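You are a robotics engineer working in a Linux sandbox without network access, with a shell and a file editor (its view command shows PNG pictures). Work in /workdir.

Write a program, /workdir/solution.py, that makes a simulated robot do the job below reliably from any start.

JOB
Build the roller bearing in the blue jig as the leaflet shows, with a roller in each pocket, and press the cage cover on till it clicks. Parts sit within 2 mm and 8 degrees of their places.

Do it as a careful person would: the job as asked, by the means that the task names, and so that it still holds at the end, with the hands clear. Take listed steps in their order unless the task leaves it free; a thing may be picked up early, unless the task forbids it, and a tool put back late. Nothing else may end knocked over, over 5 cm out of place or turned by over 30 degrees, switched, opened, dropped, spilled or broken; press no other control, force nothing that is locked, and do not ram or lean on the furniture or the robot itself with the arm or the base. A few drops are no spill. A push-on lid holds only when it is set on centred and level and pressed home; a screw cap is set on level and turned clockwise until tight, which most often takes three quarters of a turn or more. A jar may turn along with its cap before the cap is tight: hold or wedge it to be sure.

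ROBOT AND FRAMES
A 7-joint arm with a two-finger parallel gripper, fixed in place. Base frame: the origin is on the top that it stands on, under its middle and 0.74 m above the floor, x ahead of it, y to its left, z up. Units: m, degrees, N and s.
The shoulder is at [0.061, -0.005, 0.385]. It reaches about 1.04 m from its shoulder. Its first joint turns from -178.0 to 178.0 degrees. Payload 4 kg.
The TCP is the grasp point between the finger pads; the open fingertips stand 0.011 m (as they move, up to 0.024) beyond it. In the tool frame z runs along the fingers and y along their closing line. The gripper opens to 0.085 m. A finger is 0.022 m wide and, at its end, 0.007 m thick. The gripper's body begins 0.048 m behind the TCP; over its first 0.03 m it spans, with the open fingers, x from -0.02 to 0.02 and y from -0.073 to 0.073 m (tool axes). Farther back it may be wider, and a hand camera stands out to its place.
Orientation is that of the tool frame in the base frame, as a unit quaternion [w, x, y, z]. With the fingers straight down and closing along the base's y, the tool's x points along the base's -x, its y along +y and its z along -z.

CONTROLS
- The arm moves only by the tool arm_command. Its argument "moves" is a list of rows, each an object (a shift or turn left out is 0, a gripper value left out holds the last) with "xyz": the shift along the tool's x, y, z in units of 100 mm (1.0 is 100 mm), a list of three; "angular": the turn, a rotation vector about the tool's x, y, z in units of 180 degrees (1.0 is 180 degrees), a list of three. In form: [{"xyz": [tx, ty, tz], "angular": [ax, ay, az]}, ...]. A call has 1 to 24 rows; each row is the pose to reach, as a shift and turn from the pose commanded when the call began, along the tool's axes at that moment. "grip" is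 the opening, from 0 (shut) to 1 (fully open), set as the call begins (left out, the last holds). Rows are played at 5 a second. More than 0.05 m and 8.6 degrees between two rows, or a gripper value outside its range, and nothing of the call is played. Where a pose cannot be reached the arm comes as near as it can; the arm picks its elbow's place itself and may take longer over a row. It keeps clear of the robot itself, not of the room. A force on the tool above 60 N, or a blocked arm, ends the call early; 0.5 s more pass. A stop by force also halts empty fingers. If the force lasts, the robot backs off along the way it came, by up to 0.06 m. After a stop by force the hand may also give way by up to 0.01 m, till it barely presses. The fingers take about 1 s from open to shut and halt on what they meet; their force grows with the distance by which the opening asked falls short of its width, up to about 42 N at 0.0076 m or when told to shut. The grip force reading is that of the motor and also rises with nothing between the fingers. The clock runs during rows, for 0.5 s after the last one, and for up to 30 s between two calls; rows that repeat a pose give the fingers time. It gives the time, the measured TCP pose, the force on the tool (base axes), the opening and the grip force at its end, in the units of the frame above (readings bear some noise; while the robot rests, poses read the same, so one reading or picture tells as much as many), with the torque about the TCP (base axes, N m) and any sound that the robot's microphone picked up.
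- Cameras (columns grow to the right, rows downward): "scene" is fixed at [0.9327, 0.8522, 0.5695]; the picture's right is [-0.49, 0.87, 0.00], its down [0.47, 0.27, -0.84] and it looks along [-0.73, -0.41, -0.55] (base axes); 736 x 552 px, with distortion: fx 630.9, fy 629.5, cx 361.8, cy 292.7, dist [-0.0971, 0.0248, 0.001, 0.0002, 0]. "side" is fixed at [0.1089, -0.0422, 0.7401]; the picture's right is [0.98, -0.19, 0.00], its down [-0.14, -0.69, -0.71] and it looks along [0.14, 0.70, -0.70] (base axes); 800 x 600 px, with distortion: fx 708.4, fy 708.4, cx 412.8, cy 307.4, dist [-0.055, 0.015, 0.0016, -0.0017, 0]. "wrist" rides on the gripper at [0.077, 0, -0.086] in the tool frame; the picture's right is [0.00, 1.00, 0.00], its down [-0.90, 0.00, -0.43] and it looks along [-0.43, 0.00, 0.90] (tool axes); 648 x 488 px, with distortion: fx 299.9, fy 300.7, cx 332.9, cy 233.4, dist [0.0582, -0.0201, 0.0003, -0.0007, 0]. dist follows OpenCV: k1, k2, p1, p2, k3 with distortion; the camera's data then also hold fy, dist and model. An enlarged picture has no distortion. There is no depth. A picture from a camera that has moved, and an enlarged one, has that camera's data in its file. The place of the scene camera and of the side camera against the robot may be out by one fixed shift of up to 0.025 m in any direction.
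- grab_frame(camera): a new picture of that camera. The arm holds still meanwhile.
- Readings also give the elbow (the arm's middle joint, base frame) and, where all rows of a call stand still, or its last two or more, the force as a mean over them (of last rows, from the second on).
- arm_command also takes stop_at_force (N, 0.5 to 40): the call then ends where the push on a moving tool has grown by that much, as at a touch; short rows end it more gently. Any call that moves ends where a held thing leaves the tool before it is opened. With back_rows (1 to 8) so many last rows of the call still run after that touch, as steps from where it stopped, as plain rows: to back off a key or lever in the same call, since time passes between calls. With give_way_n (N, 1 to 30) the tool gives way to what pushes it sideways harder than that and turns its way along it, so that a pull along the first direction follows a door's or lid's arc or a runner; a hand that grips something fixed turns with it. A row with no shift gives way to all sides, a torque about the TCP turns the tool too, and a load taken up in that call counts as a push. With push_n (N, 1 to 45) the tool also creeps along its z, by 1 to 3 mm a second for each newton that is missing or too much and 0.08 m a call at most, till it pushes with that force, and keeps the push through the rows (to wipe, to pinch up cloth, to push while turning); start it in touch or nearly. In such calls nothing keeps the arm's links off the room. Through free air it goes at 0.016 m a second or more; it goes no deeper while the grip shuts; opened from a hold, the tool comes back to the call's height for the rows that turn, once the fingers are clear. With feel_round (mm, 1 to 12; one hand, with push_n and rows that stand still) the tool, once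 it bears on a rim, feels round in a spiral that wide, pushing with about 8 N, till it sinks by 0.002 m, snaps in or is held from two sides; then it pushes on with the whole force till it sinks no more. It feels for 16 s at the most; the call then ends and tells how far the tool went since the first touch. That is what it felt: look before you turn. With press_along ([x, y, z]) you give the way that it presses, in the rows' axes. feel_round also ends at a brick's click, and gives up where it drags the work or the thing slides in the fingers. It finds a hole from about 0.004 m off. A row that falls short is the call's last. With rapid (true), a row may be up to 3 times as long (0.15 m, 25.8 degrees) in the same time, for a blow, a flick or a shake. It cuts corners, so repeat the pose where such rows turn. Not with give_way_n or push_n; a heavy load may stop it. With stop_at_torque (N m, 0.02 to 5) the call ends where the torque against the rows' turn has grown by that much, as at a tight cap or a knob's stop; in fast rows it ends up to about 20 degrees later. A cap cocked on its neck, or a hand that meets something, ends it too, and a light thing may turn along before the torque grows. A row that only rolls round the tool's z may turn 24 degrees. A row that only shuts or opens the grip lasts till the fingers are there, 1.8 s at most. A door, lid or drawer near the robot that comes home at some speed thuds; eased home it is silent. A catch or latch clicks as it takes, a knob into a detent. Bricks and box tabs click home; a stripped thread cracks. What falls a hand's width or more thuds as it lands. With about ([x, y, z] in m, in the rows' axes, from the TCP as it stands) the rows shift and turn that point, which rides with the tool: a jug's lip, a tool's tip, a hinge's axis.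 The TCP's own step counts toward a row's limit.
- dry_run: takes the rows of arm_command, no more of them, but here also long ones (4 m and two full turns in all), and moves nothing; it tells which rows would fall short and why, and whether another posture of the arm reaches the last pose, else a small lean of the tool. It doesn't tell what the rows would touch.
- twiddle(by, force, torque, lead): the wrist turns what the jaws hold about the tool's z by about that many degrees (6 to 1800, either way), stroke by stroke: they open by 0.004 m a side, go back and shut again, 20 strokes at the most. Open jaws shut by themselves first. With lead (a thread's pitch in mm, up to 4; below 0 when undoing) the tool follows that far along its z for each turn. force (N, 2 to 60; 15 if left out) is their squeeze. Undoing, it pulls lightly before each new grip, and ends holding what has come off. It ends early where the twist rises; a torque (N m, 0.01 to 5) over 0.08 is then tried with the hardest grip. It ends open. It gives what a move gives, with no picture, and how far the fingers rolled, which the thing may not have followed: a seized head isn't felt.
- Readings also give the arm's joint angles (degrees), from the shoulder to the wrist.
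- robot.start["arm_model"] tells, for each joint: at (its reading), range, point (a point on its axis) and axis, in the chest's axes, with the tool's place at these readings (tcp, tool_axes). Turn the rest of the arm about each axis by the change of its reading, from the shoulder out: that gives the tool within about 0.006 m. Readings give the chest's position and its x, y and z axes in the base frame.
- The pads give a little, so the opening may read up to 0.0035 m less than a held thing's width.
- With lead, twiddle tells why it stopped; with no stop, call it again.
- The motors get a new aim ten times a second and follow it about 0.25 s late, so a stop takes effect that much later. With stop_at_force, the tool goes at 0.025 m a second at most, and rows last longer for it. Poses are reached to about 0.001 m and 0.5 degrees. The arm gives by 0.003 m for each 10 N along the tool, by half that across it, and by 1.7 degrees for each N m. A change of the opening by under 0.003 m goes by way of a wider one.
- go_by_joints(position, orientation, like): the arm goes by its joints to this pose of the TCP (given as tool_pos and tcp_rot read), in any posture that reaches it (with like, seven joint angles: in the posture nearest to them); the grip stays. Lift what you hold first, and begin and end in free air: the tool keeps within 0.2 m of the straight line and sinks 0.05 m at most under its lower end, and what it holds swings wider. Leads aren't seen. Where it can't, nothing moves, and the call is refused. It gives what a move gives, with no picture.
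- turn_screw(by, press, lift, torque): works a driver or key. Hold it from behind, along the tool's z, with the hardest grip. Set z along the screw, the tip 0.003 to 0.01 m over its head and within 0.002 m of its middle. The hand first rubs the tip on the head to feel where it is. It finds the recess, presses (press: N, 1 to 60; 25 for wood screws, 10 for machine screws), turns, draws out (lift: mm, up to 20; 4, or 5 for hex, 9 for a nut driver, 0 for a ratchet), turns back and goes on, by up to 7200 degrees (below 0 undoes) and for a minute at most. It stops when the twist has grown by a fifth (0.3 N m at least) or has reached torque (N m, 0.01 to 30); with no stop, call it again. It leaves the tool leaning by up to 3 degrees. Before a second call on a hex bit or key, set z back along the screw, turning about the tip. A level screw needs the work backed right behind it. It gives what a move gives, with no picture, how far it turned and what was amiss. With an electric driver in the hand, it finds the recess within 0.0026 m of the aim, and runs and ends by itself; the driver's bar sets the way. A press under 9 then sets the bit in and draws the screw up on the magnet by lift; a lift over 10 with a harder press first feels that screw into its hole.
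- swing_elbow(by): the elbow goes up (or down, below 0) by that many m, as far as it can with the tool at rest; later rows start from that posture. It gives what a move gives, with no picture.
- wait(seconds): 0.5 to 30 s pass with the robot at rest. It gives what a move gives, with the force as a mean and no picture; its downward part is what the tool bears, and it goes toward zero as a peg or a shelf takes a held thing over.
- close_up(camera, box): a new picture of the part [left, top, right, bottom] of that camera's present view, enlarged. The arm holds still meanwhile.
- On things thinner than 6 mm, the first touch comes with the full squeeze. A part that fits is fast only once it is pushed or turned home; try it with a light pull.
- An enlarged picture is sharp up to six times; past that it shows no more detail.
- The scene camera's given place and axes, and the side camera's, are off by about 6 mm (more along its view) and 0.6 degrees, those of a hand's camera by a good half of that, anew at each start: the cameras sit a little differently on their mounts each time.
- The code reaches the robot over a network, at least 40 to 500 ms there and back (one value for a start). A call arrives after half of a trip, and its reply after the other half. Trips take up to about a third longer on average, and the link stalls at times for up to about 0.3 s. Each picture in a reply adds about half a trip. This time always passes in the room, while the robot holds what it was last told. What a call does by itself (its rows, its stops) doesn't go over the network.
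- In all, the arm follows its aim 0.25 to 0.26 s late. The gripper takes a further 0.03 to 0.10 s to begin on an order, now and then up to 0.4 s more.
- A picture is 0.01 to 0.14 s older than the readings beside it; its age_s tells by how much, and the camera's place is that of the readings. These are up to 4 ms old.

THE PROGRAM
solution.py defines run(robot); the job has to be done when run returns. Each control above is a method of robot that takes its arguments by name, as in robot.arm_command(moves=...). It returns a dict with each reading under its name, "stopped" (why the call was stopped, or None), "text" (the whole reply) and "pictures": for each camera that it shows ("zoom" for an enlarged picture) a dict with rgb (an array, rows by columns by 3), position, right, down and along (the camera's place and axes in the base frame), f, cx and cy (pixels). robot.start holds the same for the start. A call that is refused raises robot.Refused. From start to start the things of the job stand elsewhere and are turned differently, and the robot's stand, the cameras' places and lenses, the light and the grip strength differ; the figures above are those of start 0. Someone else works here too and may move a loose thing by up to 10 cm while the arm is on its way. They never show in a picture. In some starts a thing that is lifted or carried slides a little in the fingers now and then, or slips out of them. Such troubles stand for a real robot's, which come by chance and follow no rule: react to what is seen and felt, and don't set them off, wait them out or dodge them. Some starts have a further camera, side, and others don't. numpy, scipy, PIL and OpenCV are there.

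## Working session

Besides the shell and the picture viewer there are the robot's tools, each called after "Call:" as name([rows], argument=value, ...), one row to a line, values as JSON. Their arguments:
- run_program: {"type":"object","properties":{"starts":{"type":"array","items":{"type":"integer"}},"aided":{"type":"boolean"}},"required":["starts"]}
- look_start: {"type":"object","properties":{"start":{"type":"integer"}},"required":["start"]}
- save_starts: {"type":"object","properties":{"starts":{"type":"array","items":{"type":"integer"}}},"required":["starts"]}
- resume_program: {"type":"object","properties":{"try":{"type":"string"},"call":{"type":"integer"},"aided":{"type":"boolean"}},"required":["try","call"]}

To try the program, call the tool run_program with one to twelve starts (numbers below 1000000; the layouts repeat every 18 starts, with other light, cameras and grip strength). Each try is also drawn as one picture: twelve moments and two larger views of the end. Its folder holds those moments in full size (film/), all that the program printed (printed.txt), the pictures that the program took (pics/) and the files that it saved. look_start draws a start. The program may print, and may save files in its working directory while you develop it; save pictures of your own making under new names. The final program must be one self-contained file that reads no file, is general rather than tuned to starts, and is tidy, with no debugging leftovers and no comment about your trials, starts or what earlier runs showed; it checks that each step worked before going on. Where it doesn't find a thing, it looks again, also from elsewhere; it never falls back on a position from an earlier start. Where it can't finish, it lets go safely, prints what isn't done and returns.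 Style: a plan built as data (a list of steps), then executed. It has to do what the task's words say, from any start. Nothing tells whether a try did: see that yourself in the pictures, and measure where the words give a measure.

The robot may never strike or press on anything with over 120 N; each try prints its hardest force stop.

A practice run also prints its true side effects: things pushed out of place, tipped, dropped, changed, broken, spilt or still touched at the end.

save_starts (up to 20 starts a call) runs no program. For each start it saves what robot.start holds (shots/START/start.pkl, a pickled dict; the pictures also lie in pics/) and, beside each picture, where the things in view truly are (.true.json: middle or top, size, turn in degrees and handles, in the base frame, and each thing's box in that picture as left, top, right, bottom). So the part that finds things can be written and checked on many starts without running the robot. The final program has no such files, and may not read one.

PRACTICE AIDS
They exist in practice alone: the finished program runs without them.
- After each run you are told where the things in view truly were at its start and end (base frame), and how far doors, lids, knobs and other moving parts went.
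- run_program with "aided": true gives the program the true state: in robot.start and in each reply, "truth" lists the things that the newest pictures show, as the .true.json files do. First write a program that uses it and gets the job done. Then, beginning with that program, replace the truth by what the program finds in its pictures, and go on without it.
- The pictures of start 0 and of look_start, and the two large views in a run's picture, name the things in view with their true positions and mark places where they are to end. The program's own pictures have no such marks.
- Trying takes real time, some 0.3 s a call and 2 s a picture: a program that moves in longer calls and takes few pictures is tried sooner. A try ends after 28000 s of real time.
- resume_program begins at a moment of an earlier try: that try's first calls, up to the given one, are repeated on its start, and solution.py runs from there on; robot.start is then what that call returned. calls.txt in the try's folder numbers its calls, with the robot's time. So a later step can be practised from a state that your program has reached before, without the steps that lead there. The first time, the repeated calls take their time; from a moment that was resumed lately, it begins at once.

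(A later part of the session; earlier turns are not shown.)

```bash
cd /workdir && sed -n 1,520p solution.py
```

```text
"""Builds the roller bearing in the blue jig: outer ring, cage, eight rollers, inner ring, cover.

The hand camera is calibrated on the jig. Each part is then found, measured from close by, gripped,
measured again in the fingers, lowered into its place under a force guard and checked there.
Lengths are in metres and angles in radians.
"""
from contextlib import suppress
from dataclasses import dataclass, replace
from functools import cache
from itertools import combinations, product
from typing import Callable

import cv2
import numpy as np
from scipy import ndimage
from scipy.optimize import least_squares
from scipy.spatial import cKDTree
from scipy.spatial.transform import Rotation

MM = 0.001
DEG = np.pi / 180
X, Y, Z = np.eye(3)


class Trouble(Exception):
    """An attempt did not work out."""


# ---------------------------------------------------------------- geometry

def norm(v):
    return np.linalg.norm(v, axis=-1)


def unit(v):
    return v / np.maximum(norm(v), 1e-12)[..., None]


def wrap(angle, period=2 * np.pi):
    return (angle + period / 2) % period - period / 2


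def heading(angle):
    """The level unit vector (or vectors) at this angle."""
    return np.stack([np.cos(angle), np.sin(angle), np.zeros(np.shape(angle))], -1)


def bearing_of(v):
    return np.arctan2(v[..., 1], v[..., 0])


def at_height(point, z):
    return np.array([point[0], point[1], z])


def apart(a, b):
    """Distance as seen from above."""
    return norm((a - b)[..., :2])


def turn(vector):
    return Rotation.from_rotvec(vector).as_matrix()


def swing(a, b):
    """The smallest rotation vector that takes the unit vector a to b."""
    axis = np.cross(a, b)
    return unit(axis) * np.arctan2(norm(axis), a @ b)


def tool_axes(yaw, tilt=0.0):
    """Fingers down and the camera towards yaw; tilt swings the fingertips that way."""
    return turn(yaw * Z) @ turn(-tilt * Y) @ np.diag([1.0, -1.0, -1.0])


def lean_and_yaw(axes):
    lean = swing(-Z, axes[:, 2])
    return lean, bearing_of(turn(-lean) @ axes[:, 0])


# ---------------------------------------------------------------- the arm

FULL_OPENING = 85 * MM
FINGER_HALF_WIDTH = 11 * MM
GAP = 9 * MM    # how much wider than a part the fingers open
HEADROOM = 0.18    # height of the TCP at which the hand may swing freely


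def fingertip(opening):
    """How far the fingertips stand beyond the TCP: they ride on a parallelogram linkage."""
    return np.sqrt((57.5 * MM) ** 2 - (opening / 2 - 5.5 * MM) ** 2) - 33.1 * MM


def hand_boxes(opening):
    """The hand as boxes (lowest corner, highest corner) in the tool frame; the fingers come first."""
    pad, tip = opening / 2 / MM, fingertip(opening) / MM
    finger = [((-11, pad, tip - 16), (11, pad + 7.5, tip)),
              ((-11, pad, tip - 38), (11, pad + 15, tip - 16)),
              ((-20, max(pad - 12, min(pad, 6)), -78), (20, min(pad + 45, 73), tip - 38))]
    boxes = []
    for (x0, y0, z0), (x1, y1, z1) in finger:
        boxes += [((x0, y0, z0), (x1, y1, z1)), ((x0, -y1, z0), (x1, -y0, z1))]
    boxes += [((-22, -45, -78), (22, 45, -48)),
              ((-42, -45, -150), (42, 45, -78)),
              ((-60, -22, -135), (-30, 22, -82)),
              ((65, -16, -122), (103, 16, -80)),
              ((40, -48, -185), (88, 48, -135)),
              ((-48, -48, -350), (48, 48, -150))]
    return np.array(boxes) * MM


def lowest_point(boxes, position, axes):
    """The height of the boxes' lowest corner at this tool pose."""
    return position[2] + (boxes * axes[2]).min(1).sum(1).min()


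class Arm:
    """Moves the tool to poses in the base frame and keeps the latest readings."""

    def __init__(self, robot):
        self.robot = robot
        model = robot.start["arm_model"]
        chest = np.array(robot.start["chest position"])
        shoulder, elbow, wrist = (np.array(model["point"][i]) for i in (1, 3, 5))
        self.shoulder = chest + shoulder @ np.array(robot.start["chest axes"])
        self.hand_length = norm(wrist - model["tcp"])
        upper, lower = self.links = norm(elbow - shoulder), norm(wrist - elbow)
        bends = np.array([model["range"][3][1] - 5, model["range"][3][0] + 16]) * DEG
        self.span = np.sqrt(upper ** 2 + lower ** 2 + 2 * upper * lower * np.cos(bends))
        self.sounds = []
        self.read(robot.start)
        self.aim, self.aim_axes = self.position, self.axes

    def read(self, reply):
        w, x, y, z = reply["tcp_rot"]
        self.position = np.array(reply["tool_pos"])
        self.axes = Rotation.from_quat([x, y, z, w]).as_matrix()
        self.opening = reply["grip_width"]
        self.reply = reply
        if "heard" in reply:
            self.sounds.append(str(reply["heard"]))
        return reply

    def azimuth(self, point):
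        return bearing_of(point - self.shoulder)

    def overreach(self, point, axes):
        """How much too far from the shoulder (below zero: too near) the wrist would be."""
        distance = norm(point - self.hand_length * axes[:, 2] - self.shoulder)
        return distance - np.clip(distance, *self.span)

    def roll(self, point, axes):
        """About what the last joint reads at this pose."""
        return wrap(lean_and_yaw(axes)[1] - self.azimuth(point))

    def posture(self, point, axes):
        """About what the joints read at this pose with the elbow straight up."""
        upper, lower = self.links
        wrist = point - self.hand_length * axes[:, 2] - self.shoulder
        bend = np.arccos(np.clip((wrist @ wrist - upper ** 2 - lower ** 2) / (2 * upper * lower), -1, 1))
        stoop = np.arccos(unit(wrist)[2]) - np.arctan2(lower * np.sin(bend), upper + lower * np.cos(bend))
        forearm = turn(bearing_of(wrist) * Z) @ turn((stoop + bend) * Y)
        twist = wrap(bearing_of(axes[:, 2] @ forearm), np.pi)
        forearm = forearm @ turn(twist * Z)
        pitch = np.arctan2(*(axes[:, 2] @ forearm)[::2])
        roll = bearing_of(axes[:, 0] @ forearm @ turn(pitch * Y))
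        return np.array([bearing_of(wrist), stoop, 0, bend, -twist, pitch, wrap(np.pi - roll)])

    def reaches(self, point, axes):
        if self.overreach(point, axes) != 0 or abs(self.roll(point, axes)) > 140 * DEG:
            return False
        return np.all(np.abs(self.posture(point, axes)[5:]) < np.array([105, 150]) * DEG)

    def leaned(self, point, axes, ahead=0.0):
        """The pose with `point` so far ahead of the TCP, leaned no more than the reach demands."""
        outward = np.cross(heading(self.azimuth(point)), Z)
        for _ in range(70):
            excess = self.overreach(point - ahead * axes[:, 2], axes)
            if excess == 0:
                break
            axes = turn(np.sign(excess) * DEG * outward) @ axes
        return point - ahead * axes[:, 2], axes

    def upright(self, point, axes):
        return self.leaned(point, tool_axes(lean_and_yaw(axes)[1]))

    def leans_aside(self, point, axes):
        return abs(axes[:, 2] @ heading(self.azimuth(point) + 90 * DEG)) > np.sin(13 * DEG)

    def is_crooked(self):
        """Whether the elbow has drifted to a side, or the upper arm or forearm is much twisted."""
        joints = np.abs(self.reply["joint angles"]) * DEG
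        return np.sin(joints[1]) * np.sin(joints[2]) > 0.35 or max(joints[2], joints[4]) > 75 * DEG

    def rows(self, poses):
        back = self.aim_axes.T
        return [{"xyz": (back @ (point - self.aim) * 10).tolist(),
                 "angular": (Rotation.from_matrix(back @ axes).as_rotvec() / np.pi).tolist()}
                for point, axes in poses]

    def admits(self, point, axes):
        """Asks the robot whether any posture of the arm reaches this pose."""
        verdict = self.robot.dry_run(moves=self.rows([(point, axes)]))["text"]
        return "every row is in reach" in verdict or "another posture of the arm reaches" in verdict

    def path(self, goals, step):
        """Poses along straight lines through the goals, never rolling through the wrist's stop."""
        point, axes = self.aim, self.aim_axes
        joint = self.reply["joint angles"][6] * DEG
        roll = joint + wrap(self.roll(point, axes) - joint)
        poses = []
        for goal, goal_axes in goals:
            (lean, yaw), (goal_lean, _) = lean_and_yaw(axes), lean_and_yaw(goal_axes)
            goal_roll = self.roll(goal, goal_axes)
            spin = goal_roll - roll + wrap(self.azimuth(goal) - self.azimuth(point))
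            count = int(max(norm(goal - point) / step, abs(spin) / (8 * DEG))) + 1
            for count in range(count, 150, 2):
                leg = [self.leaned(point + t * (goal - point),
                                   turn(lean + t * (goal_lean - lean)) @ tool_axes(yaw + t * spin))
                       for t in np.arange(1, count) / count] + [(goal, goal_axes)]
                turns = Rotation.from_matrix([axes] + [a for _, a in leg])
                if (turns[1:] * turns[:-1].inv()).magnitude().max() < 8.4 * DEG:
                    break
            else:
                raise Trouble("the pose is out of reach")
            poses += leg
            point, axes, roll = goal, goal_axes, goal_roll
        return poses

    def play(self, poses, **options):
        """Plays the poses; tells whether all were played."""
        for first in range(0, len(poses), 24):
            chunk = poses[first:first + 24]
            reply = self.read(self.robot.arm_command(moves=self.rows(chunk), **options))
            self.aim, self.aim_axes = chunk[-1]
            if reply["stopped"] or "push_n" in options:
                self.aim, self.aim_axes = self.position, self.axes
                return not reply["stopped"]
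        return True

    def settle(self, gain):
        """Lets the arm come to rest. The commanded pose is not reported, so the readings correct its estimate."""
        for _ in range(6):
            before = self.position
            self.read(self.robot.wait(seconds=0.5))
            if norm(self.position - before) < MM:
                break
        slant = Rotation.from_matrix(self.axes @ self.aim_axes.T).as_rotvec()
        gain = max(gain, 1 - MM / max(norm(self.position - self.aim), MM))
        self.aim = self.aim + gain * (self.position - self.aim)
        self.aim_axes = turn(gain * slant) @ self.aim_axes

    def move(self, *goals, step=45 * MM, opening=None, exact=True):
        """Goes through free air."""
        options = {} if opening is None else {"grip": min(opening / FULL_OPENING, 1.0)}
        way = norm(goals[-1][0] - self.aim)
        if not self.play(self.path(goals, step), **options):
            raise Trouble(self.reply["stopped"].split(";")[0])
        self.settle(np.clip(0.2 + 4 * way, 0.3, 0.85))
        if norm(self.position - goals[-1][0]) > 8 * MM:
            self.aim, self.aim_axes = self.position, self.axes
            if exact:
                raise Trouble("the arm fell short of its pose")

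    def swivel(self, point, axes, posture):
        """Goes to a pose close by, in the posture that is nearest to the given one, if the robot finds a way."""
        x, y, z, w = Rotation.from_matrix(axes).as_quat().tolist()
        with suppress(self.robot.Refused):
            self.read(self.robot.go_by_joints(position=point.tolist(), orientation=[w, x, y, z],
                                              like=(posture / DEG).tolist()))
            self.aim, self.aim_axes = (self.position, self.axes) if self.reply["stopped"] else (point, axes)

    def travel(self, point, axes, height, **options):
        """Goes to the pose, crossing the bench with the TCP no lower than `height`."""
        # Rows that lean the hand to a side swing the elbow out, so such turns are made by the joints.
        if self.leans_aside(self.aim, self.aim_axes) or self.is_crooked():
            self.move(self.leaned(at_height(self.aim, max(self.aim[2], HEADROOM)), self.aim_axes), exact=False)
            upright = self.upright(self.aim, self.aim_axes)
            self.swivel(*upright, self.posture(*upright))
        if self.leans_aside(point, axes):
            above = at_height(point, max(point[2], HEADROOM))
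            self.travel(*self.upright(above, axes), height, **options)
            self.swivel(*self.leaned(above, axes), self.posture(point, axes))
        goals = [(point, axes)]
        if point[2] < height - 5 * MM:
            goals.insert(0, self.leaned(at_height(point, height), axes))
        if self.aim[2] < height - 5 * MM:
            goals.insert(0, self.leaned(at_height(self.aim, height), self.aim_axes))
        self.move(*goals, **options)

    def feel(self, point, step=1.5 * MM, force=4.0):
        """Goes slowly to the point and stops at a touch; tells whether the way was free."""
        count = int(norm(point - self.aim) / step) + 1
        line = np.linspace(self.aim, point, count + 1)[1:]
        return self.play([(p, self.aim_axes) for p in line], stop_at_force=force)

    def creep(self, point, **options):
        """The same, but goes on to make up for what the arm is off."""
        free = self.feel(point, **options)
        for _ in range(3):
            if free and norm(self.position - point) > 0.5 * MM:
                self.aim = self.position
                free = self.feel(point, **options)
        return free

    def push_down(self, force, **options):
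        """Bears down with this force where the hand is."""
        self.play([(self.aim, self.aim_axes)] * 8, push_n=force, **options)

    def back_off(self, way):
        """Draws the hand back along its fingers."""
        self.move(self.leaned(self.aim - way * self.aim_axes[:, 2], self.aim_axes), step=10 * MM, exact=False)

    def grip(self, opening):
        self.read(self.robot.arm_command(moves=[{"xyz": [0, 0, 0]}], grip=min(opening / FULL_OPENING, 1.0)))


# ---------------------------------------------------------------- cameras

class View:
    """A picture without distortion, the pose of its camera, and which pixels show the room."""

    def __init__(self, picture, position=None, axes=None):
        self.position = np.array(picture["position"]) if position is None else position
        self.axes = camera_axes(picture) if axes is None else axes
        self.focal = np.array([picture["f"], picture.get("fy", picture["f"])])
        self.centre = np.array([picture["cx"], picture["cy"]])
        self.rgb = np.asarray(picture["rgb"], np.float32)
        self.valid = np.ones(self.rgb.shape[:2], np.float32)
        if picture.get("dist") is not None:
            matrix = np.vstack([np.column_stack([np.diag(self.focal), self.centre]), Z])
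            self.rgb, self.valid = (cv2.undistort(image, matrix, np.array(picture["dist"], float))
                                    for image in (self.rgb, self.valid))

    def project(self, points):
        local = (points - self.position) @ self.axes
        return local[..., :2] / np.maximum(local[..., 2:], MM) * self.focal + self.centre

    def rays(self, pixels):
        flat = (pixels - self.centre) / self.focal
        return unit(flat @ self.axes[:, :2].T + self.axes[:, 2])

    def on_plane(self, pixels, z):
        rays = self.rays(pixels)
        return self.position + rays * (z - self.position[2]) / np.minimum(rays[..., 2:], -0.01)

    def pixel_size(self, point):
        return max((point - self.position) @ self.axes[:, 2], 30 * MM) / self.focal[0]

    def hide(self, corners):
        """Marks what lies behind the hull of these points as not seen."""
        pixels = np.clip(self.project(corners), -2e4, 2e4).astype(np.int32)
        cv2.fillConvexPoly(self.valid, cv2.convexHull(pixels), 0)

    def sample(self, points):
        """The colours at a two-dimensional array of points, and which of the points are seen."""
        pixels = np.clip(self.project(points), -9, 9999).astype(np.float32)
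        colours = cv2.remap(self.rgb, pixels, None, cv2.INTER_LINEAR, borderMode=cv2.BORDER_REPLICATE)
        return colours, cv2.remap(self.valid, pixels, None, cv2.INTER_LINEAR) > 0.99


def camera_axes(picture):
    return Rotation.from_matrix(np.column_stack([picture[k] for k in ("right", "down", "along")])).as_matrix()


def level_grid(centre, half, step):
    """A level square of points round the centre; columns run along x and rows along y."""
    line = np.arange(-round(half / step), round(half / step) + 1) * step
    return centre + line[None, :, None] * X + line[:, None, None] * Y


class HandCamera:
    """The wrist camera, placed by the tool's readings and its own mount."""

    def __init__(self, arm):
        self.arm = arm
        self.lens = arm.robot.start["pictures"]["wrist"]
        self.offset = (self.lens["position"] - arm.position) @ arm.axes
        self.mount = arm.axes.T @ camera_axes(self.lens)
        self.balance = np.ones(3, np.float32)   # gains that take out its colour cast

    def placed(self, picture):
        arm = self.arm
        view = View(picture, arm.position + arm.axes @ self.offset, arm.axes @ self.mount)
        view.rgb = np.minimum(view.rgb * self.balance, 255)
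        for low, high in hand_boxes(arm.opening)[:7]:
            corners = np.array(list(product(*zip(low - 0.7 * MM, high + 0.7 * MM))))
            view.hide(arm.position + corners @ arm.axes.T)
        return view

    def whole(self):
        return self.placed(self.arm.robot.grab_frame(camera="wrist")["pictures"]["wrist"])

    def close_up(self, point, radius):
        """An enlarged picture of what lies within the radius of the point."""
        view = self.placed(self.lens)
        size = np.array(view.valid.shape[::-1])
        half = size * np.clip(radius / view.pixel_size(point) / size[1], 1 / 12, 0.49)
        middle = np.clip(view.project(point), half, size - half)
        box = [int(v) for v in (*(middle - half), *(middle + half))]
        return self.placed(self.arm.robot.close_up(camera="wrist", box=box)["pictures"]["zoom"])


# ---------------------------------------------------------------- the parts and how they look

@dataclass(frozen=True)
class Kind:
    name: str
    radius: float
    height: float
    face: tuple = ()         # inner and outer radius of a round part's flat top
    seat: float = 0.0        # height of its foot in the finished bearing
    bite: float = 0.0        # how far down from its top the fingers hold it
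    sink: float = 0.0        # how far it may sink into its seat after the fingers let go
    tint: tuple = (1, 0, 0)  # mix of log red, green and blue in which its top stands out
    back: tuple = ()         # the radii of its flat underside, if it has a wrong way up
    glance: float = 0.35     # sine of the flattest view in which a lying part's end is measured
    sides: tuple = ()        # length and width of a rectangular thing


OUTER_RING = Kind("outer ring", 39.8 * MM, 28 * MM, face=(34.1 * MM, 38.85 * MM), back=(30.4 * MM, 38.85 * MM),
                  seat=20 * MM, bite=16 * MM, sink=0.5 * MM, tint=(0, 0.3, 0.7))
CAGE = Kind("cage", 29.1 * MM, 24 * MM, face=(22.45 * MM, 29.1 * MM), back=(20.1 * MM, 28.6 * MM),
            seat=20 * MM, bite=7 * MM, sink=13 * MM, tint=(0.3, 1.2, -1.2))
ROLLER = Kind("roller", 7 * MM, 20 * MM, face=(0, 6.08 * MM),
              seat=24 * MM, bite=8 * MM, sink=15 * MM, tint=(0.2, 0.3, 0.5))
INNER_RING = Kind("inner ring", 18.6 * MM, 33 * MM, face=(13.4 * MM, 16.85 * MM),
                  seat=20 * MM, bite=9 * MM, sink=8 * MM, tint=(0, 0.3, 0.7))
COVER = Kind("cage cover", 29.1 * MM, 6 * MM, face=(20.15 * MM, 28.65 * MM),
             seat=44 * MM, bite=8.5 * MM, sink=12 * MM, tint=(3.5, -3, 0), glance=0.0)
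JIG = Kind("jig", 90 * MM, 8 * MM, sides=(146 * MM, 106 * MM))
BOARD = Kind("drilled board", 102 * MM, 16 * MM, sides=(179 * MM, 95 * MM))
BLOCK = Kind("ribbed block", 50 * MM, 6 * MM, sides=(80 * MM, 60 * MM))
RIB = Kind("rib of the block", 31 * MM, 14 * MM, sides=(8 * MM, 60 * MM))
NEST = Kind("nest of the jig", 50 * MM, 25 * MM)
BOLT = Kind("bolt of the jig", 6.5 * MM, 13 * MM)
POCKETS = 8
POCKET_ANGLE = 2 * np.pi / POCKETS
PITCH_RADIUS = 25.85 * MM
POCKET_RADIUS = 7.3 * MM
POCKET_HALF_MOUTH = 13.7 * DEG
CHAMFER = 0.9 * MM
# How far a pose may be off along (mm) and about (degrees) three axes.
RESTING = (2, 2, 0.2, 0, 0, 5)
GRIPPED = (0.4, 0.4, 1.5, 2, 2, 2)
FREE = (3, 3, 3, 6, 6, 6)
SUSPECTED = 0.3      # the least match from afar that is worth a closer look
RECOGNISED = 0.45    # the least match of a part that is really there
CERTAIN = 0.5        # the same among the many edges in the jig


@dataclass(eq=False)
class Part:
    """A part's middle and axes; its own z runs along its axis."""
    kind: Kind
    centre: np.ndarray
    axes: np.ndarray
    match: float = 0.0

    @property
    def axis(self):
        return self.axes[:, 2]

    @property
    def lying(self):
        return abs(self.axis[2]) < 0.7

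    @property
    def inverted(self):
        return bool(self.kind.back) and self.axis[2] <= -0.7

    @property
    def foot(self):
        return self.centre - self.axis * self.kind.height / 2

    @property
    def half_height(self):
        return abs(self.axis[2]) * self.kind.height / 2 + norm(self.axis[:2]) * self.kind.radius

    def place(self, points):
        """Takes points measured from its foot, along its axes, to the base frame."""
        return self.foot + points @ self.axes.T

    def beside(self, points):
        """How far the points are from its outline, seen from above; below zero inside."""
        if self.kind.sides:
            return (np.abs((points - self.centre) @ self.axes[:, :2]) - np.array(self.kind.sides) / 2).max(-1)
        radius = max(0.6 * self.kind.height, 0.8 * self.kind.radius) if self.lying else self.kind.radius
        return apart(points, self.centre) - radius

    def carried(self, position, axes):
        """Takes it from the frame of this pose to the base frame."""
        return replace(self, centre=position + axes @ self.centre, axes=axes @ self.axes)

    def relative_to(self, position, axes):
        return self.carried(-position @ axes, axes.T)


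def standing(kind, foot, yaw=0.0):
    return Part(kind, foot + kind.height / 2 * Z, turn(yaw * Z))


def tipped(kind, ground, yaw, tilt, spin=0.0):
    """A part whose middle is over the ground point, with its top tipped towards yaw."""
    part = Part(kind, ground, turn(yaw * Z) @ turn(tilt * Y) @ turn(spin * Z))
    return replace(part, centre=ground + part.half_height * Z)


def spokes(count):
    return heading(np.arange(count) * 2 * np.pi / count)


def pocket_offset(kind, pocket):
    """Where the part belongs, measured from the bearing's axis."""
    return PITCH_RADIUS * (kind is ROLLER) * heading(pocket * POCKET_ANGLE)


def on_prong(points):
    """Which points, in the cage's frame, lie well between its pockets."""
    return apart(points[:, None], PITCH_RADIUS * spokes(POCKETS)).min(1) > POCKET_RADIUS + 0.5 * MM
```

```bash
cd /workdir && sed -n 521,1040p solution.py
```

```text
@cache
def face_edges(kind, back=False):
    """Points, outward normals and tangents along the edges of the flat top or underside, in the part's frame."""
    if kind.sides:
        normals = np.repeat(spokes(4), 40, axis=0)
        tangents = np.cross(Z, normals)
        along = np.tile(np.linspace(-0.95, 0.95, 40), 4)[:, None]
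        return (normals + along * tangents + Z) * [*kind.sides, kind.height] / 2, normals, tangents
    inner, outer = kind.back if back and kind.back else kind.face
    out = spokes(48 if kind is ROLLER else 192 if kind is CAGE else 96)
    points, normals = out * outer, out
    if inner:
        points, normals = np.vstack([points, out * inner]), np.vstack([out, -out])
    if kind is CAGE and not back:
        solid = on_prong(points)
        walls = (PITCH_RADIUS * spokes(POCKETS)[:, None] + POCKET_RADIUS * spokes(48)).reshape(-1, 3)
        within = (norm(walls) > inner + 0.5 * MM) & (norm(walls) < outer - 0.5 * MM)
        points = np.vstack([points[solid], walls[within]])
        normals = np.vstack([normals[solid], -np.tile(spokes(48), (POCKETS, 1))[within]])
    return points + kind.height / (-2 if back else 2) * Z, normals, np.cross(Z, normals)


def mantle_edges(kind, eye):
    """The same round the piece of the part's mantle that is seen from the eye."""
    half = kind.height / 2 - min(kind.radius - kind.face[1], CHAMFER)
    spread = np.arccos(min(kind.radius / norm(eye[:2]), 1))
    line = np.linspace(-half + 4 * MM * (kind is CAGE), half, 4 if kind is COVER else 20)[:, None] * Z
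    edges = []
    for end in (-1, 1):
        arc = heading(bearing_of(eye) + spread * np.linspace(-0.9, 0.9, 60 if kind.radius > kind.height else 20))
        sides = normals = [heading(bearing_of(eye) + end * spread)]
        if kind is CAGE:
            arc = arc[on_prong(kind.radius * arc) | (end < 0)]
            sides = spokes(POCKETS) @ turn(end * POCKET_HALF_MOUTH * Z)
            sides = sides[sides @ eye > 1.5 * kind.radius]
            normals = np.cross(Z, sides)
        outward = unit(np.cross(unit(eye), np.cross(Z, arc))) * end
        edges.append((kind.radius * arc + end * half * Z, outward, np.cross(Z, arc)))
        edges += [(kind.radius * side + line, np.tile(normal, (len(line), 1)), np.tile(Z, (len(line), 1)))
                  for side, normal in zip(sides, normals)]
    return tuple(np.vstack(column) for column in zip(*edges))


def edges_of(part, view):
    """The edges by which the part is measured in this view, in the base frame."""
    eye = (view.position - part.centre) @ part.axes
    sets = [mantle_edges(part.kind, eye)] if part.lying else []
    if not part.lying or abs(unit(eye)[2]) >= part.kind.glance:
        sets.append(face_edges(part.kind, eye[2] < 0))
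    points, normals, tangents = (np.vstack(column) @ part.axes.T for column in zip(*sets))
    return points + part.centre, normals, tangents


def stamp(offsets, weights, step):
    """A correlation kernel with the weights spread round these level offsets."""
    half = int(np.abs(offsets[:, :2]).max() / step) + 2
    kernel = np.zeros((2 * half + 1, 2 * half + 1), np.float32)
    cell, share = np.divmod(offsets[:, :2] / step + half, 1)
    for corner in product((0, 1), repeat=2):
        column, row = (cell + corner).astype(int).T
        np.add.at(kernel, (row, column), weights * np.prod(1 - np.abs(share - corner), 1) / len(offsets))
    return kernel


def correlate(images, offsets, weights, step):
    return sum(cv2.filter2D(image.astype(np.float32), -1, stamp(offsets, weight, step), borderType=cv2.BORDER_CONSTANT)
               for image, weight in zip(images, weights))


def gradients(image):
    return cv2.Scharr(image, -1, 1, 0, scale=1 / 32), cv2.Scharr(image, -1, 0, 1, scale=1 / 32)


def blueness(colours):
    return (colours[..., 2] - colours[..., 0]) / (colours[..., 2] + colours[..., 0] + 30)


def greyness(colours):
    """1 for steel and the jig, 0 for brass, bronze and wood."""
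    return np.interp(blueness(colours), (-0.23, -0.14), (0, 1))


def tinted(colours, kind):
    return np.log(colours + 12) @ np.array(kind.tint, np.float32)


def edge_field(colours, kind):
    """The way in which the kind's tint falls off, of nearly unit length at any clear edge."""
    slope = np.array(gradients(tinted(colours, kind)))
    return -slope / (np.hypot(*slope) + 0.04)


def face_map(view, kind, grid, step):
    """How much the top of such a part shows at each point of the grid, and how much of it is in view."""
    colours, seen = view.sample(grid)
    offsets, normals, _ = face_edges(kind)
    return correlate(edge_field(colours, kind), offsets, normals.T, step), correlate([seen], offsets, [1], step)


def ring_map(view, kind, grid, step):
    """The same for a ring of the part's tint and size."""
    colours, seen = view.sample(grid)
    offsets = np.vstack([share * kind.radius * spokes(64) for share in (0.79, 0.93, 0.3, 1.37)])
    score = correlate([tinted(colours, kind)], offsets, [np.repeat([2, 2, -2, -2], 64)], step)
    return np.minimum(score, 1), correlate([seen], offsets, [1], step)


def patch_map(view, kind, grid, step):
    """The same for any small patch that stands out from all round it, as a lying part does."""
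    colours, seen = view.sample(grid)
    size = np.hypot(kind.radius, kind.height / 2)
    shade = tinted(colours, kind) if kind is CAGE else np.log(colours.min(2) + 12)
    shade = cv2.GaussianBlur(shade, (0, 0), 0.2 * size / step)
    width = int(1.5 * size / step) | 1
    score = cv2.morphologyEx(shade, cv2.MORPH_TOPHAT, cv2.getStructuringElement(cv2.MORPH_ELLIPSE, (width, width)))
    around = cv2.dilate(score, (stamp(1.4 * size * spokes(48), 1, step) > 0).astype(np.uint8))
    return np.tanh(1.5 * (score - 0.5 * around)), correlate([seen], 17 * MM * spokes(48), [1], step)


def peaks(views, scorer, kind, centre, half, step=1.5 * MM):
    """The places on a level square where the views together score best, as (score, point)."""
    grid = level_grid(centre, half, step).astype(np.float32)
    total, weights = np.zeros((2, *grid.shape[:2]))
    for view in views:
        coarse = view.sample(grid[::8, ::8])[1] & (unit(view.position - grid[::8, ::8])[..., 2] > 0.6)
        if coarse.any():
            window = tuple(slice(max(8 * i.min() - 8, 0), 8 * i.max() + 9) for i in np.nonzero(coarse))
            score, seen = scorer(view, kind, grid[window], step)
            weight = (seen > 0.97) * unit(view.position - grid[window])[..., 2] ** 3
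            total[window] += weight * score
            weights[window] += weight
    score = total / (weights + 0.4)
    best = (score == ndimage.maximum_filter(score, int(2 * kind.radius / step))) & (score > 0.1)
    return sorted(zip(score[best], grid[best].astype(float)), key=lambda peak: -peak[0])


def slide(views, guesses, reach, step=0.3 * MM):
    """Slides guesses that share one middle over a level square and returns the best match."""
    kind, centre = guesses[0].kind, guesses[0].centre
    level = centre[2] + abs(guesses[0].axis[2]) * kind.height / 2
    margin = 2 * MM + norm(guesses[0].axis[:2]) * kind.height
    grid = level_grid(at_height(centre, level), reach + kind.radius + margin, step)
    scores = np.zeros((len(guesses), *grid.shape[:2]))
    for view in views:
        colours, seen = view.sample(grid)
        if kind is COVER and guesses[0].lying:
            seen &= ndimage.minimum_filter(greyness(colours), 5) < 0.5
        gx, gy = gradients(np.log(cv2.GaussianBlur(colours, (0, 0), 0.8) + 12))
        xx, yy, xy = (gx * gx).sum(2), (gy * gy).sum(2), (gx * gy).sum(2)
        scale = seen / (xx + yy + 0.08 * np.sqrt(xx + yy) + 1e-5)
        for score, guess in zip(scores, guesses):
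            points, _, tangents = edges_of(guess, view)
            flat = view.on_plane(view.project(points), level)
            angle = 2 * bearing_of(view.on_plane(view.project(points + 0.1 * MM * tangents), level) - flat)
            score -= correlate([(xx - yy) * scale, 2 * xy * scale], flat - centre,
                               [np.cos(angle), np.sin(angle)], step) / len(views)
    scores[:, apart(grid, centre) > reach] = -1
    index, row, column = np.unravel_index(scores.argmax(), scores.shape)
    return replace(guesses[index], centre=at_height(grid[row, column], centre[2]), match=scores.max())


def nearest_edges(view, points, normals, window):
    """Along each normal: the way to the clearest edge within the window, its strength, and if it is in view."""
    step = min(0.5 * view.pixel_size(points.mean(0)), window / 4)
    ways = np.arange(-int(window / step) - 4, int(window / step) + 5) * step
    colours, seen = view.sample(points[:, None] + ways[:, None] * normals[:, None])
    slope = norm(ndimage.gaussian_filter1d(colours, 1.5, axis=1, order=1))
    slope *= view.pixel_size(points.mean(0)) / step / (colours.mean((1, 2))[:, None] + 25)
    crest = (slope >= np.roll(slope, 1, 1)) & (slope > np.roll(slope, -1, 1)) & (np.abs(ways) <= window)
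    best = np.clip((slope * crest * (1 - 0.5 * (ways / window) ** 2)).argmax(1), 1, len(ways) - 2)
    each = np.arange(len(points))
    before, peak, after = (slope[each, best + i] for i in (-1, 0, 1))
    between = np.clip((after - before) / np.maximum(4 * peak - 2 * before - 2 * after, 1e-9), -1, 1)
    return ways[best] + step * between, peak * crest[each, best], seen[each, best] & seen[:, len(ways) // 2]


def refine(views, part, slack, frame=np.eye(3), windows=(1.2, 0.8, 0.5, 0.4)):
    """Fits the part's pose to the edges in the views.

    `slack` is how far it may be off along (mm) and about (degrees) the frame's axes. The match is
    the share of its visible edges that are found where the pose has them.
    """
    slack = np.array(slack) * np.repeat([MM, DEG], 3)
    spent = np.zeros(6)
    for window in windows:
        slopes, misses, trust = [], [], []
        for view in views:
            points, normals, tangents = edges_of(part, view)
            way, strength, seen = nearest_edges(view, points, normals, window * MM)
            across = unit(np.cross(points - view.position, tangents))
            slopes.append(np.hstack([across @ frame, np.cross(points - part.centre, across) @ frame])[seen] * slack)
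            misses.append((way * np.sum(across * normals, 1))[seen])
            trust.append(np.clip((strength[seen] - 0.015) / 0.04, 0, 1))
        slopes, misses, trust = np.vstack(slopes), np.concatenate(misses), np.concatenate(trust)
        if len(misses) < 12:
            return replace(part, match=0.0)
        change = np.zeros(6)
        for spread in np.geomspace(window / 2, 0.07, 8) * MM:
            weight = trust / (1 + ((misses - slopes @ change) / spread) ** 2) / (0.2 * MM) ** 2
            change = np.linalg.solve(slopes.T * weight @ slopes + np.eye(6), slopes.T * weight @ misses - spent)
        spent += change
        shift, spin = (change * slack).reshape(2, 3) @ frame.T
        match = np.mean(trust * (np.abs(misses - slopes @ change) < 0.15 * MM))
        part = Part(part.kind, part.centre + shift, turn(spin) @ part.axes, match)
    return part


def measure(views, part, slack=RESTING, windows=(1.5, 0.8, 0.5, 0.4)):
    """Refines the pose in all views together; the match allows for each view being a little off."""
    slack = FREE if part.lying and part.kind is CAGE else slack
    fits = []
    # A fit may catch on the wrong edge of a chamfer, so a poor one is begun again from a little aside.
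    for shift in (np.zeros(3), *(CHAMFER * spokes(6))):
        fit = refine(views, replace(part, centre=part.centre + shift), slack, windows=windows)
        fit.match = np.mean([refine([view], fit, [0.3] * 6, windows=(0.6, 0.4)).match for view in views])
        fits.append(fit)
        if fit.match > 0.85:
            break
    return max(fits, key=lambda fit: fit.match)


def vetted(views, part):
    """Lowers the match of a roller that is not grey or a steep cover that is not bronze: such outlines are common."""
    if part.kind is not ROLLER and not (part.kind is COVER and part.lying):
        return part
    shares = []
    for view in views:
        outline, normals, _ = edges_of(part, view)
        inside = np.linspace(outline.mean(0), outline, 5)[1:-1] if part.kind is ROLLER else [outline - MM * normals]
        grey = greyness(view.sample(np.array(inside))[0]).mean()
        shares.append(grey if part.kind is ROLLER else 1 - grey)
    return replace(part, match=part.match * np.interp(np.mean(shares), (0.4, 0.85), (0, 1)))


def right_way_round(views, part):
    """The part; a lying outer ring perhaps end for end, as only the width of its faces tells its ends apart."""
    if part.kind is not OUTER_RING or not part.lying:
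        return part
    ways = [part, replace(part, axes=part.axes * [1, -1, -1])]
    return max(ways, key=lambda way: measure(views, replace(way, kind=replace(part.kind, glance=0.0))).match)


def postures(kind, ground, tilt):
    """Guesses at a part that is tipped by so many degrees, in every direction."""
    yaws = range(0, 360, 6 if tilt == 90 else 30 if tilt < 15 else 15) if tilt % 180 else [0]
    spins = range(0, 45, 9 if tilt else 3) if kind is CAGE and tilt <= 90 else [0]
    return [tipped(kind, ground, yaw * DEG, tilt * DEG, spin * DEG) for yaw, spin in product(yaws, spins)]


def nudged(views, part):
    """Brings a rough guess at a leaning part close enough for a fit, by small turns and rises."""
    ways = np.array(list(product((-1, 0, 1), (-1, 0, 1), (-1, 0, 1) if part.kind is CAGE else [0])))
    for step in (4, 3, 1.5):
        turned = part.axes @ turn(step * DEG * ways)
        tries = [slide(views, [Part(part.kind, part.centre + rise * Z, axes) for axes in turned], 4 * MM, 0.5 * MM)
                 for rise in np.array([-0.6, 0, 0.6]) * step * MM]
        part = max(tries, key=lambda guess: guess.match)
    return part


def recognise(views, kind, grounds, reach):
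    """The best match for such a part near one of the ground points: upright, overturned or leaning."""
    def best(parts, count=1):
        return sorted(parts, key=lambda part: -part.match)[:count]

    def search(tilt):
        # The rim of a large part moves far from one tipped guess to the next, so a coarse search is as good.
        step = 0.3 * MM if tilt % 180 == 0 else max(0.3 * MM if tilt == 90 else 0.7 * MM, kind.radius / 30)
        some = grounds[::2] if step > 0.7 * MM and len(grounds) > 5 else grounds
        return best([slide(views, postures(kind, ground, tilt), reach, step) for ground in some], 5)

    def fits(guesses, *options):
        for guess in guesses:
            # Streaks of light along a lying part look like its sides, so it is also tried beside them.
            for aside in np.arange(-3, 4) * 1.5 * MM if guess.lying else [0.0]:
                moved = replace(guess, centre=guess.centre + aside * np.cross(Z, guess.axis))
                yield vetted(views, measure(views, moved, *options))

    found = []
    for tilts in ([0, 180] if kind.back else [0], [] if kind is COVER else [90]):
        found = best([*found, *fits(best(sum(map(search, tilts), []), 5))])
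        if found[0].match > 0.75:
            return found[0]
    tilts = [6, 12, 18, 25, 32, 40, 48, 56, 65, 74, 82]
    rough = [search(tilt) for tilt in tilts + [180 - tilt for tilt in tilts if kind.back]]
    guesses = best(sum(rough, []), 5)
    guesses += [nudged(views, guess) for guess in best([some[0] for some in rough], 8) if kind is not ROLLER]
    leaning = best(found + [part for part in fits(guesses, FREE, (2.5, 1.5, 0.8, 0.5, 0.4))
                            if part.centre[2] > part.half_height - 3 * MM])[0]
    return leaning if leaning.match > max(found[0].match + 0.2, CERTAIN) else found[0]

# ---------------------------------------------------------------- the jig

JIG_MARKS = np.array([[0, 0, 24.8], [64, 44, 10.6], [-64, 44, 10.6], [-64, -44, 10.6], [64, -44, 10.6]]) * MM
MARK_RADII = np.array([12.8, 5.7, 5.7, 5.7, 5.7]) * MM


def blue_plates(views, near, reach=0.55, step=2 * MM):
    """Blue patches within reach of a point that are about as large as the jig, the likeliest first."""
    grid = level_grid(at_height(near, 10 * MM), 1.4 * reach, step)
    plates = []
    for view, level in product(views, (0.2, 0.28, 0.36)):
        colours, seen = view.sample(grid)
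        blue = blueness(colours)
        mask = seen & (blue > np.median(blue[seen] if seen.any() else blue) + level)
        mask = cv2.morphologyEx(mask.astype(np.uint8), cv2.MORPH_OPEN, np.ones((3, 3), np.uint8))
        for outline in cv2.findContours(mask, cv2.RETR_EXTERNAL, cv2.CHAIN_APPROX_SIMPLE)[0]:
            (column, row), sides, angle = cv2.minAreaRect(outline)
            foot = at_height(grid[0, 0] + step * (column * X + row * Y), 0.0)
            if min(sides) * step > 0.06 and apart(foot, near) < reach:
                misfit = np.abs(np.log(np.sort(sides)[::-1] * step / JIG.sides)).sum()
                plate = standing(JIG, foot, (angle + 90 * (sides[0] < sides[1])) * DEG)
                plates.append(replace(plate, match=cv2.contourArea(outline) / np.prod(sides) - misfit))
    plates.sort(key=lambda plate: 0.5 * apart(plate.centre, near) - plate.match)
    return [plate for plate in plates if plate.match > 0.4]


def jig_lookouts(pictures):
    """Places at which to look for the jig, the likeliest first; they keep to the middle of the workplace."""
    views = {name: View(picture) for name, picture in pictures.items()}
    # The scene camera is aimed at the middle of the work, which the upright leaflet lifts over the bench.
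    middle = at_height(views["scene"].on_plane(views["scene"].centre, 0.1), 0.0)
    ways = [plate.foot - middle for plate in blue_plates(views.values(), middle, reach=0.3)[:1]]
    ways += [np.zeros(3), *(0.07 * spokes(4)), *(0.14 * spokes(6))]
    return [middle + min(norm(way), 0.14) * unit(way) for way in ways]


def find_mark(view, point, radius):
    """The pixel at the middle of a bolt head or the peg: a round patch near the point that is not blue."""
    step = 0.2 * MM
    grid = level_grid(point, radius + 14 * MM, step)
    colours, seen = view.sample(grid)
    colours = cv2.GaussianBlur(colours, (0, 0), 1.0)
    blue, light = blueness(colours), colours[..., 2]
    # Glare pales the paint, so ever stricter tests are tried, and at last one for the dark of a bolt.
    masks = [blue < 0.5 * np.percentile(blue, 75) - by for by in np.arange(0, 0.13, 0.02)]
    masks += [light < share * np.percentile(light, 75) for share in (0.55, 0.45, 0.65)]
    disc = cv2.getStructuringElement(cv2.MORPH_ELLIPSE, (21, 21))
    for mask in masks:
        count, labels = cv2.connectedComponents(cv2.morphologyEx(mask.astype(np.uint8), cv2.MORPH_OPEN, disc))
        found = []
        for label in range(1, count):
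            patch = ndimage.binary_fill_holes(labels == label)
            middle = grid[patch].mean(0)
            size = np.sqrt(patch.sum() / np.pi) * step
            whole = seen[patch].all() and patch[1:-1, 1:-1].sum() == patch.sum()
            if whole and abs(size / radius - 1) < 0.2 and apart(grid[patch], middle).max() < 1.3 * size:
                found.append(middle)
        if found:
            return view.project(min(found, key=lambda middle: apart(middle, point)))
    return None


def find_marks(view, jig):
    """Those of the jig's marks that the view shows, each with its pixel."""
    peg = find_mark(view, jig.place(JIG_MARKS[0]), MARK_RADII[0])
    shift = 0 if peg is None else view.on_plane(peg, JIG_MARKS[0, 2]) - jig.place(JIG_MARKS[0])
    pixels = [find_mark(view, jig.place(mark) + shift, radius) for mark, radius in zip(JIG_MARKS, MARK_RADII)]
    return [(mark, pixel) for mark, pixel in zip(JIG_MARKS, pixels) if pixel is not None]


def calibrate(camera, views, jig):
    """Corrects the camera's mount and colours by the jig's five marks; returns the jig."""
    sightings = [(view, mark, (pixel - view.centre) / view.focal)
                 for view in views for mark, pixel in find_marks(view, jig)]
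    if len(sightings) < 2 * len(views):
        raise Trouble("the jig's peg and bolts were not seen")

    def moved(change):
        return replace(jig, centre=jig.centre + at_height(change[6:8], 0.0), axes=turn(change[8] * Z) @ jig.axes)

    def errors(change):
        misses = []
        for view, mark, flat in sightings:
            local = ((moved(change).place(mark) - view.position) @ view.axes - change[:3]) @ turn(change[3:6])
            misses.append((local[:2] - flat * local[2]) / (0.15 * MM))
        return np.concatenate([*misses, change[:3] / (4 * MM), change[3:6] / (0.5 * DEG)])

    fit = least_squares(errors, np.zeros(9), loss="soft_l1", x_scale=MM)
    fit = least_squares(errors, fit.x, loss="cauchy", f_scale=1.5, x_scale=MM)
    if np.median(np.abs(fit.fun)) > 2.5:
        raise Trouble("the views of the jig do not agree")
    camera.offset = camera.offset + camera.mount @ fit.x[:3]
    camera.mount = camera.mount @ turn(fit.x[3:6])
    # The steel peg shows what grey looks like; its darker views are free of glare.
    peg = level_grid(moved(fit.x).place(JIG_MARKS[0]), 5 * MM, MM)
    grey = np.mean(sorted((np.median(view.sample(peg)[0], (0, 1)) for view in views), key=max)[:3], 0)
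    camera.balance *= np.clip(grey.mean() / grey, 0.85, 1.15)
    return moved(fit.x)


# ---------------------------------------------------------------- what is where on the bench

WORK_RADIUS = 0.58     # how far from the jig parts are looked for
WORK_BACK = 0.38       # the same on the robot's side, where the next workplace begins
STAND_RADIUS = 0.22    # how far the robot's own stand reaches
# How each kind is looked for: the map, the height at which it is read, and the score of a clear sighting.
SEARCHES = ((OUTER_RING, face_map, 28 * MM, 0.35), (OUTER_RING, patch_map, 50 * MM, 0.6),
            (CAGE, ring_map, 10 * MM, 0.36), (CAGE, patch_map, 25 * MM, 0.6),
            (ROLLER, face_map, 20 * MM, 0.48), (ROLLER, patch_map, 12 * MM, 0.55),
            (INNER_RING, face_map, 33 * MM, 0.32), (INNER_RING, patch_map, 28 * MM, 0.6),
            (COVER, face_map, 6 * MM, 0.26))


def tall_points(views):
    """Points on whatever stands higher than the parts, such as the leaflet."""
    sift, matcher = cv2.SIFT_create(contrastThreshold=0.015), cv2.BFMatcher()
    features = []
    for view in views:
        grey = cv2.cvtColor(view.rgb.astype(np.uint8), cv2.COLOR_RGB2GRAY)
        keys, codes = sift.detectAndCompute(grey, (view.valid > 0.99).astype(np.uint8))
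        if len(keys) > 2:
            features.append((view.position, view.rays(np.array([key.pt for key in keys])), codes))
    points = [np.empty((0, 3))]
    for (eye, rays, codes), (other_eye, other_rays, other_codes) in combinations(features, 2):
        base = other_eye - eye
        if norm(base) > 0.15:
            continue
        pairs = np.array([(best.queryIdx, best.trainIdx) for best, second in matcher.knnMatch(codes, other_codes, 2)
                          if best.distance < 0.85 * second.distance], int).reshape(-1, 2)
        a, b = rays[pairs[:, 0]], other_rays[pairs[:, 1]]
        across = np.cross(a, b)
        depth = np.sum(np.cross(base, b) * across, 1) / np.maximum(norm(across) ** 2, 1e-9)
        good = (np.abs(unit(across) @ base) < 1.5 * MM) & (norm(across) > 0.08) & (depth > 0.1) & (depth < 0.9)
        points.append((eye + depth[:, None] * a)[good])
    points = np.vstack(points)
    points = points[(points[:, 2] > 68 * MM) & (points[:, 2] < 0.3)]
    points = np.unique(np.round(points / (6 * MM)), axis=0) * 6 * MM
    return points[cKDTree(points).query_ball_point(points, 35 * MM, return_length=True) > 3]


def leaning_sheets(points):
    """The ground under the leaning sheet on which most of the points lie, as a list of one flat thing or none."""
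    if len(points) < 30:
        return []
    a, b, c = np.random.default_rng(0).choice(points, (3, 300))
    normals = unit(np.cross(b - a, c - a))
    near = (np.abs(points @ normals.T - np.sum(a * normals, 1)) < 6 * MM) & (np.abs(normals[:, 2]) > 0.2)
    sheet = points[near[:, near.sum(0).argmax()]]
    if len(sheet) < 30:
        return []
    middle = sheet.mean(0)
    normal = np.linalg.svd(sheet - middle, full_matrices=False)[2][2]
    normal *= np.sign(normal[2])
    axes = turn(bearing_of(normal) * Z)
    low, high = np.percentile((sheet - middle) @ axes, (1, 99), axis=0) + [[-60 * MM], [60 * MM]]
    high[0] = middle[2] * normal[2] / max(norm(normal[:2]), 0.7)
    kind = Kind("leaflet", apart(high, low) / 2, 4 * MM, sides=tuple((high - low)[:2]))
    return [standing(kind, at_height(middle + axes @ (low + high) / 2, 0.0), bearing_of(normal))]


def find_slab(views, kind, centre, half, step=2 * MM):
    """The best match for a pale rectangular thing that lies on the bench."""
    grid = level_grid(at_height(centre, kind.height), half + kind.radius, step).astype(np.float32)
    field, count = 0, 0.5
    for view in views:
        colours, seen = view.sample(grid)
        field, count = field + edge_field(colours, kind) * seen, count + seen
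    field = field / count
    near = apart(grid, centre) <= half
    offsets, normals, _ = face_edges(kind)
    found = []
    for yaw in np.arange(0, 180, 2.5) * DEG:
        score = correlate(field, offsets @ turn(-yaw * Z), (normals @ turn(-yaw * Z)).T, step) * near
        foot = at_height(grid.reshape(-1, 3)[score.argmax()], 0.0).astype(float)
        found.append(replace(standing(kind, foot, yaw), match=score.max()))
    best = max(found, key=lambda slab: slab.match)
    return replace(refine(views, best, (2, 2, 0, 0, 0, 2), windows=(4, 3, 2)), match=best.match)


def surface(thing):
    """Points all over a thing."""
    kind = thing.kind
    heights = np.arange(kind.height, 0, -4 * MM)[:, None, None] * Z
    if kind.sides:
        x, y = (np.linspace(-side / 2, side / 2, int(side / (3 * MM)) + 2) for side in kind.sides)
        top = x[:, None, None] * X + y[None, :, None] * Y
        rim = np.vstack([top[0], top[-1], top[:, 0], top[:, -1]])
        top = top[::2, ::2]
    else:
        rim = kind.radius * spokes(int(kind.radius / (0.5 * MM)) + 6)
        bore = min(kind.face, default=0.0)
        top = np.arange(bore - CHAMFER, kind.radius, 5 * MM)[:, None, None] * unit(rim[::2])
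    return thing.place(np.vstack([(rim + heights).reshape(-1, 3), top.reshape(-1, 3) + kind.height * Z]))


class Bench:
    """The jig, the wooden stands, the parts sighted round them and the parts fitted so far."""

    def __init__(self, jig):
        self.jig = jig
        self.centre = jig.foot
        self.yaw = bearing_of(jig.axes[:, 0])
        self.along = jig.axes[:, 0] * np.copysign(1, jig.axes[:, 0] @ self.centre)   # away from the robot
        self.fittings = [standing(NEST, self.centre)]
        self.fittings += [standing(BOLT, at_height(jig.place(mark), 0.0)) for mark in JIG_MARKS[1:]]
        self.stands, self.sheets, self.sighted, self.fitted = [], [], [], []
        self.cage = standing(CAGE, at_height(self.centre, CAGE.seat), self.yaw)
        self.surveys = []            # the tall points seen in each survey
        self.tall = np.empty((0, 3))
        self.ground = [self.centre]  # places where the bench is known to be

    @property
    def middle(self):
        return np.mean([thing.centre for thing in [self.jig, *self.stands[:1]]], 0)

    @property
    def top(self):
        """The height of the highest thing in the jig."""
        return max(thing.centre[2] + thing.half_height for thing in self.fittings + self.fitted)

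    @property
    def backdrop(self):
        """The tall points that are not on the robot's own stand and too high for a ring on its edge."""
        return self.tall[(norm(self.tall[:, :2]) > STAND_RADIUS) & (self.tall[:, 2] > 2 * OUTER_RING.radius + 7 * MM)]

    def seat(self, kind, pocket=0):
        """The part as it sits in the finished bearing."""
```

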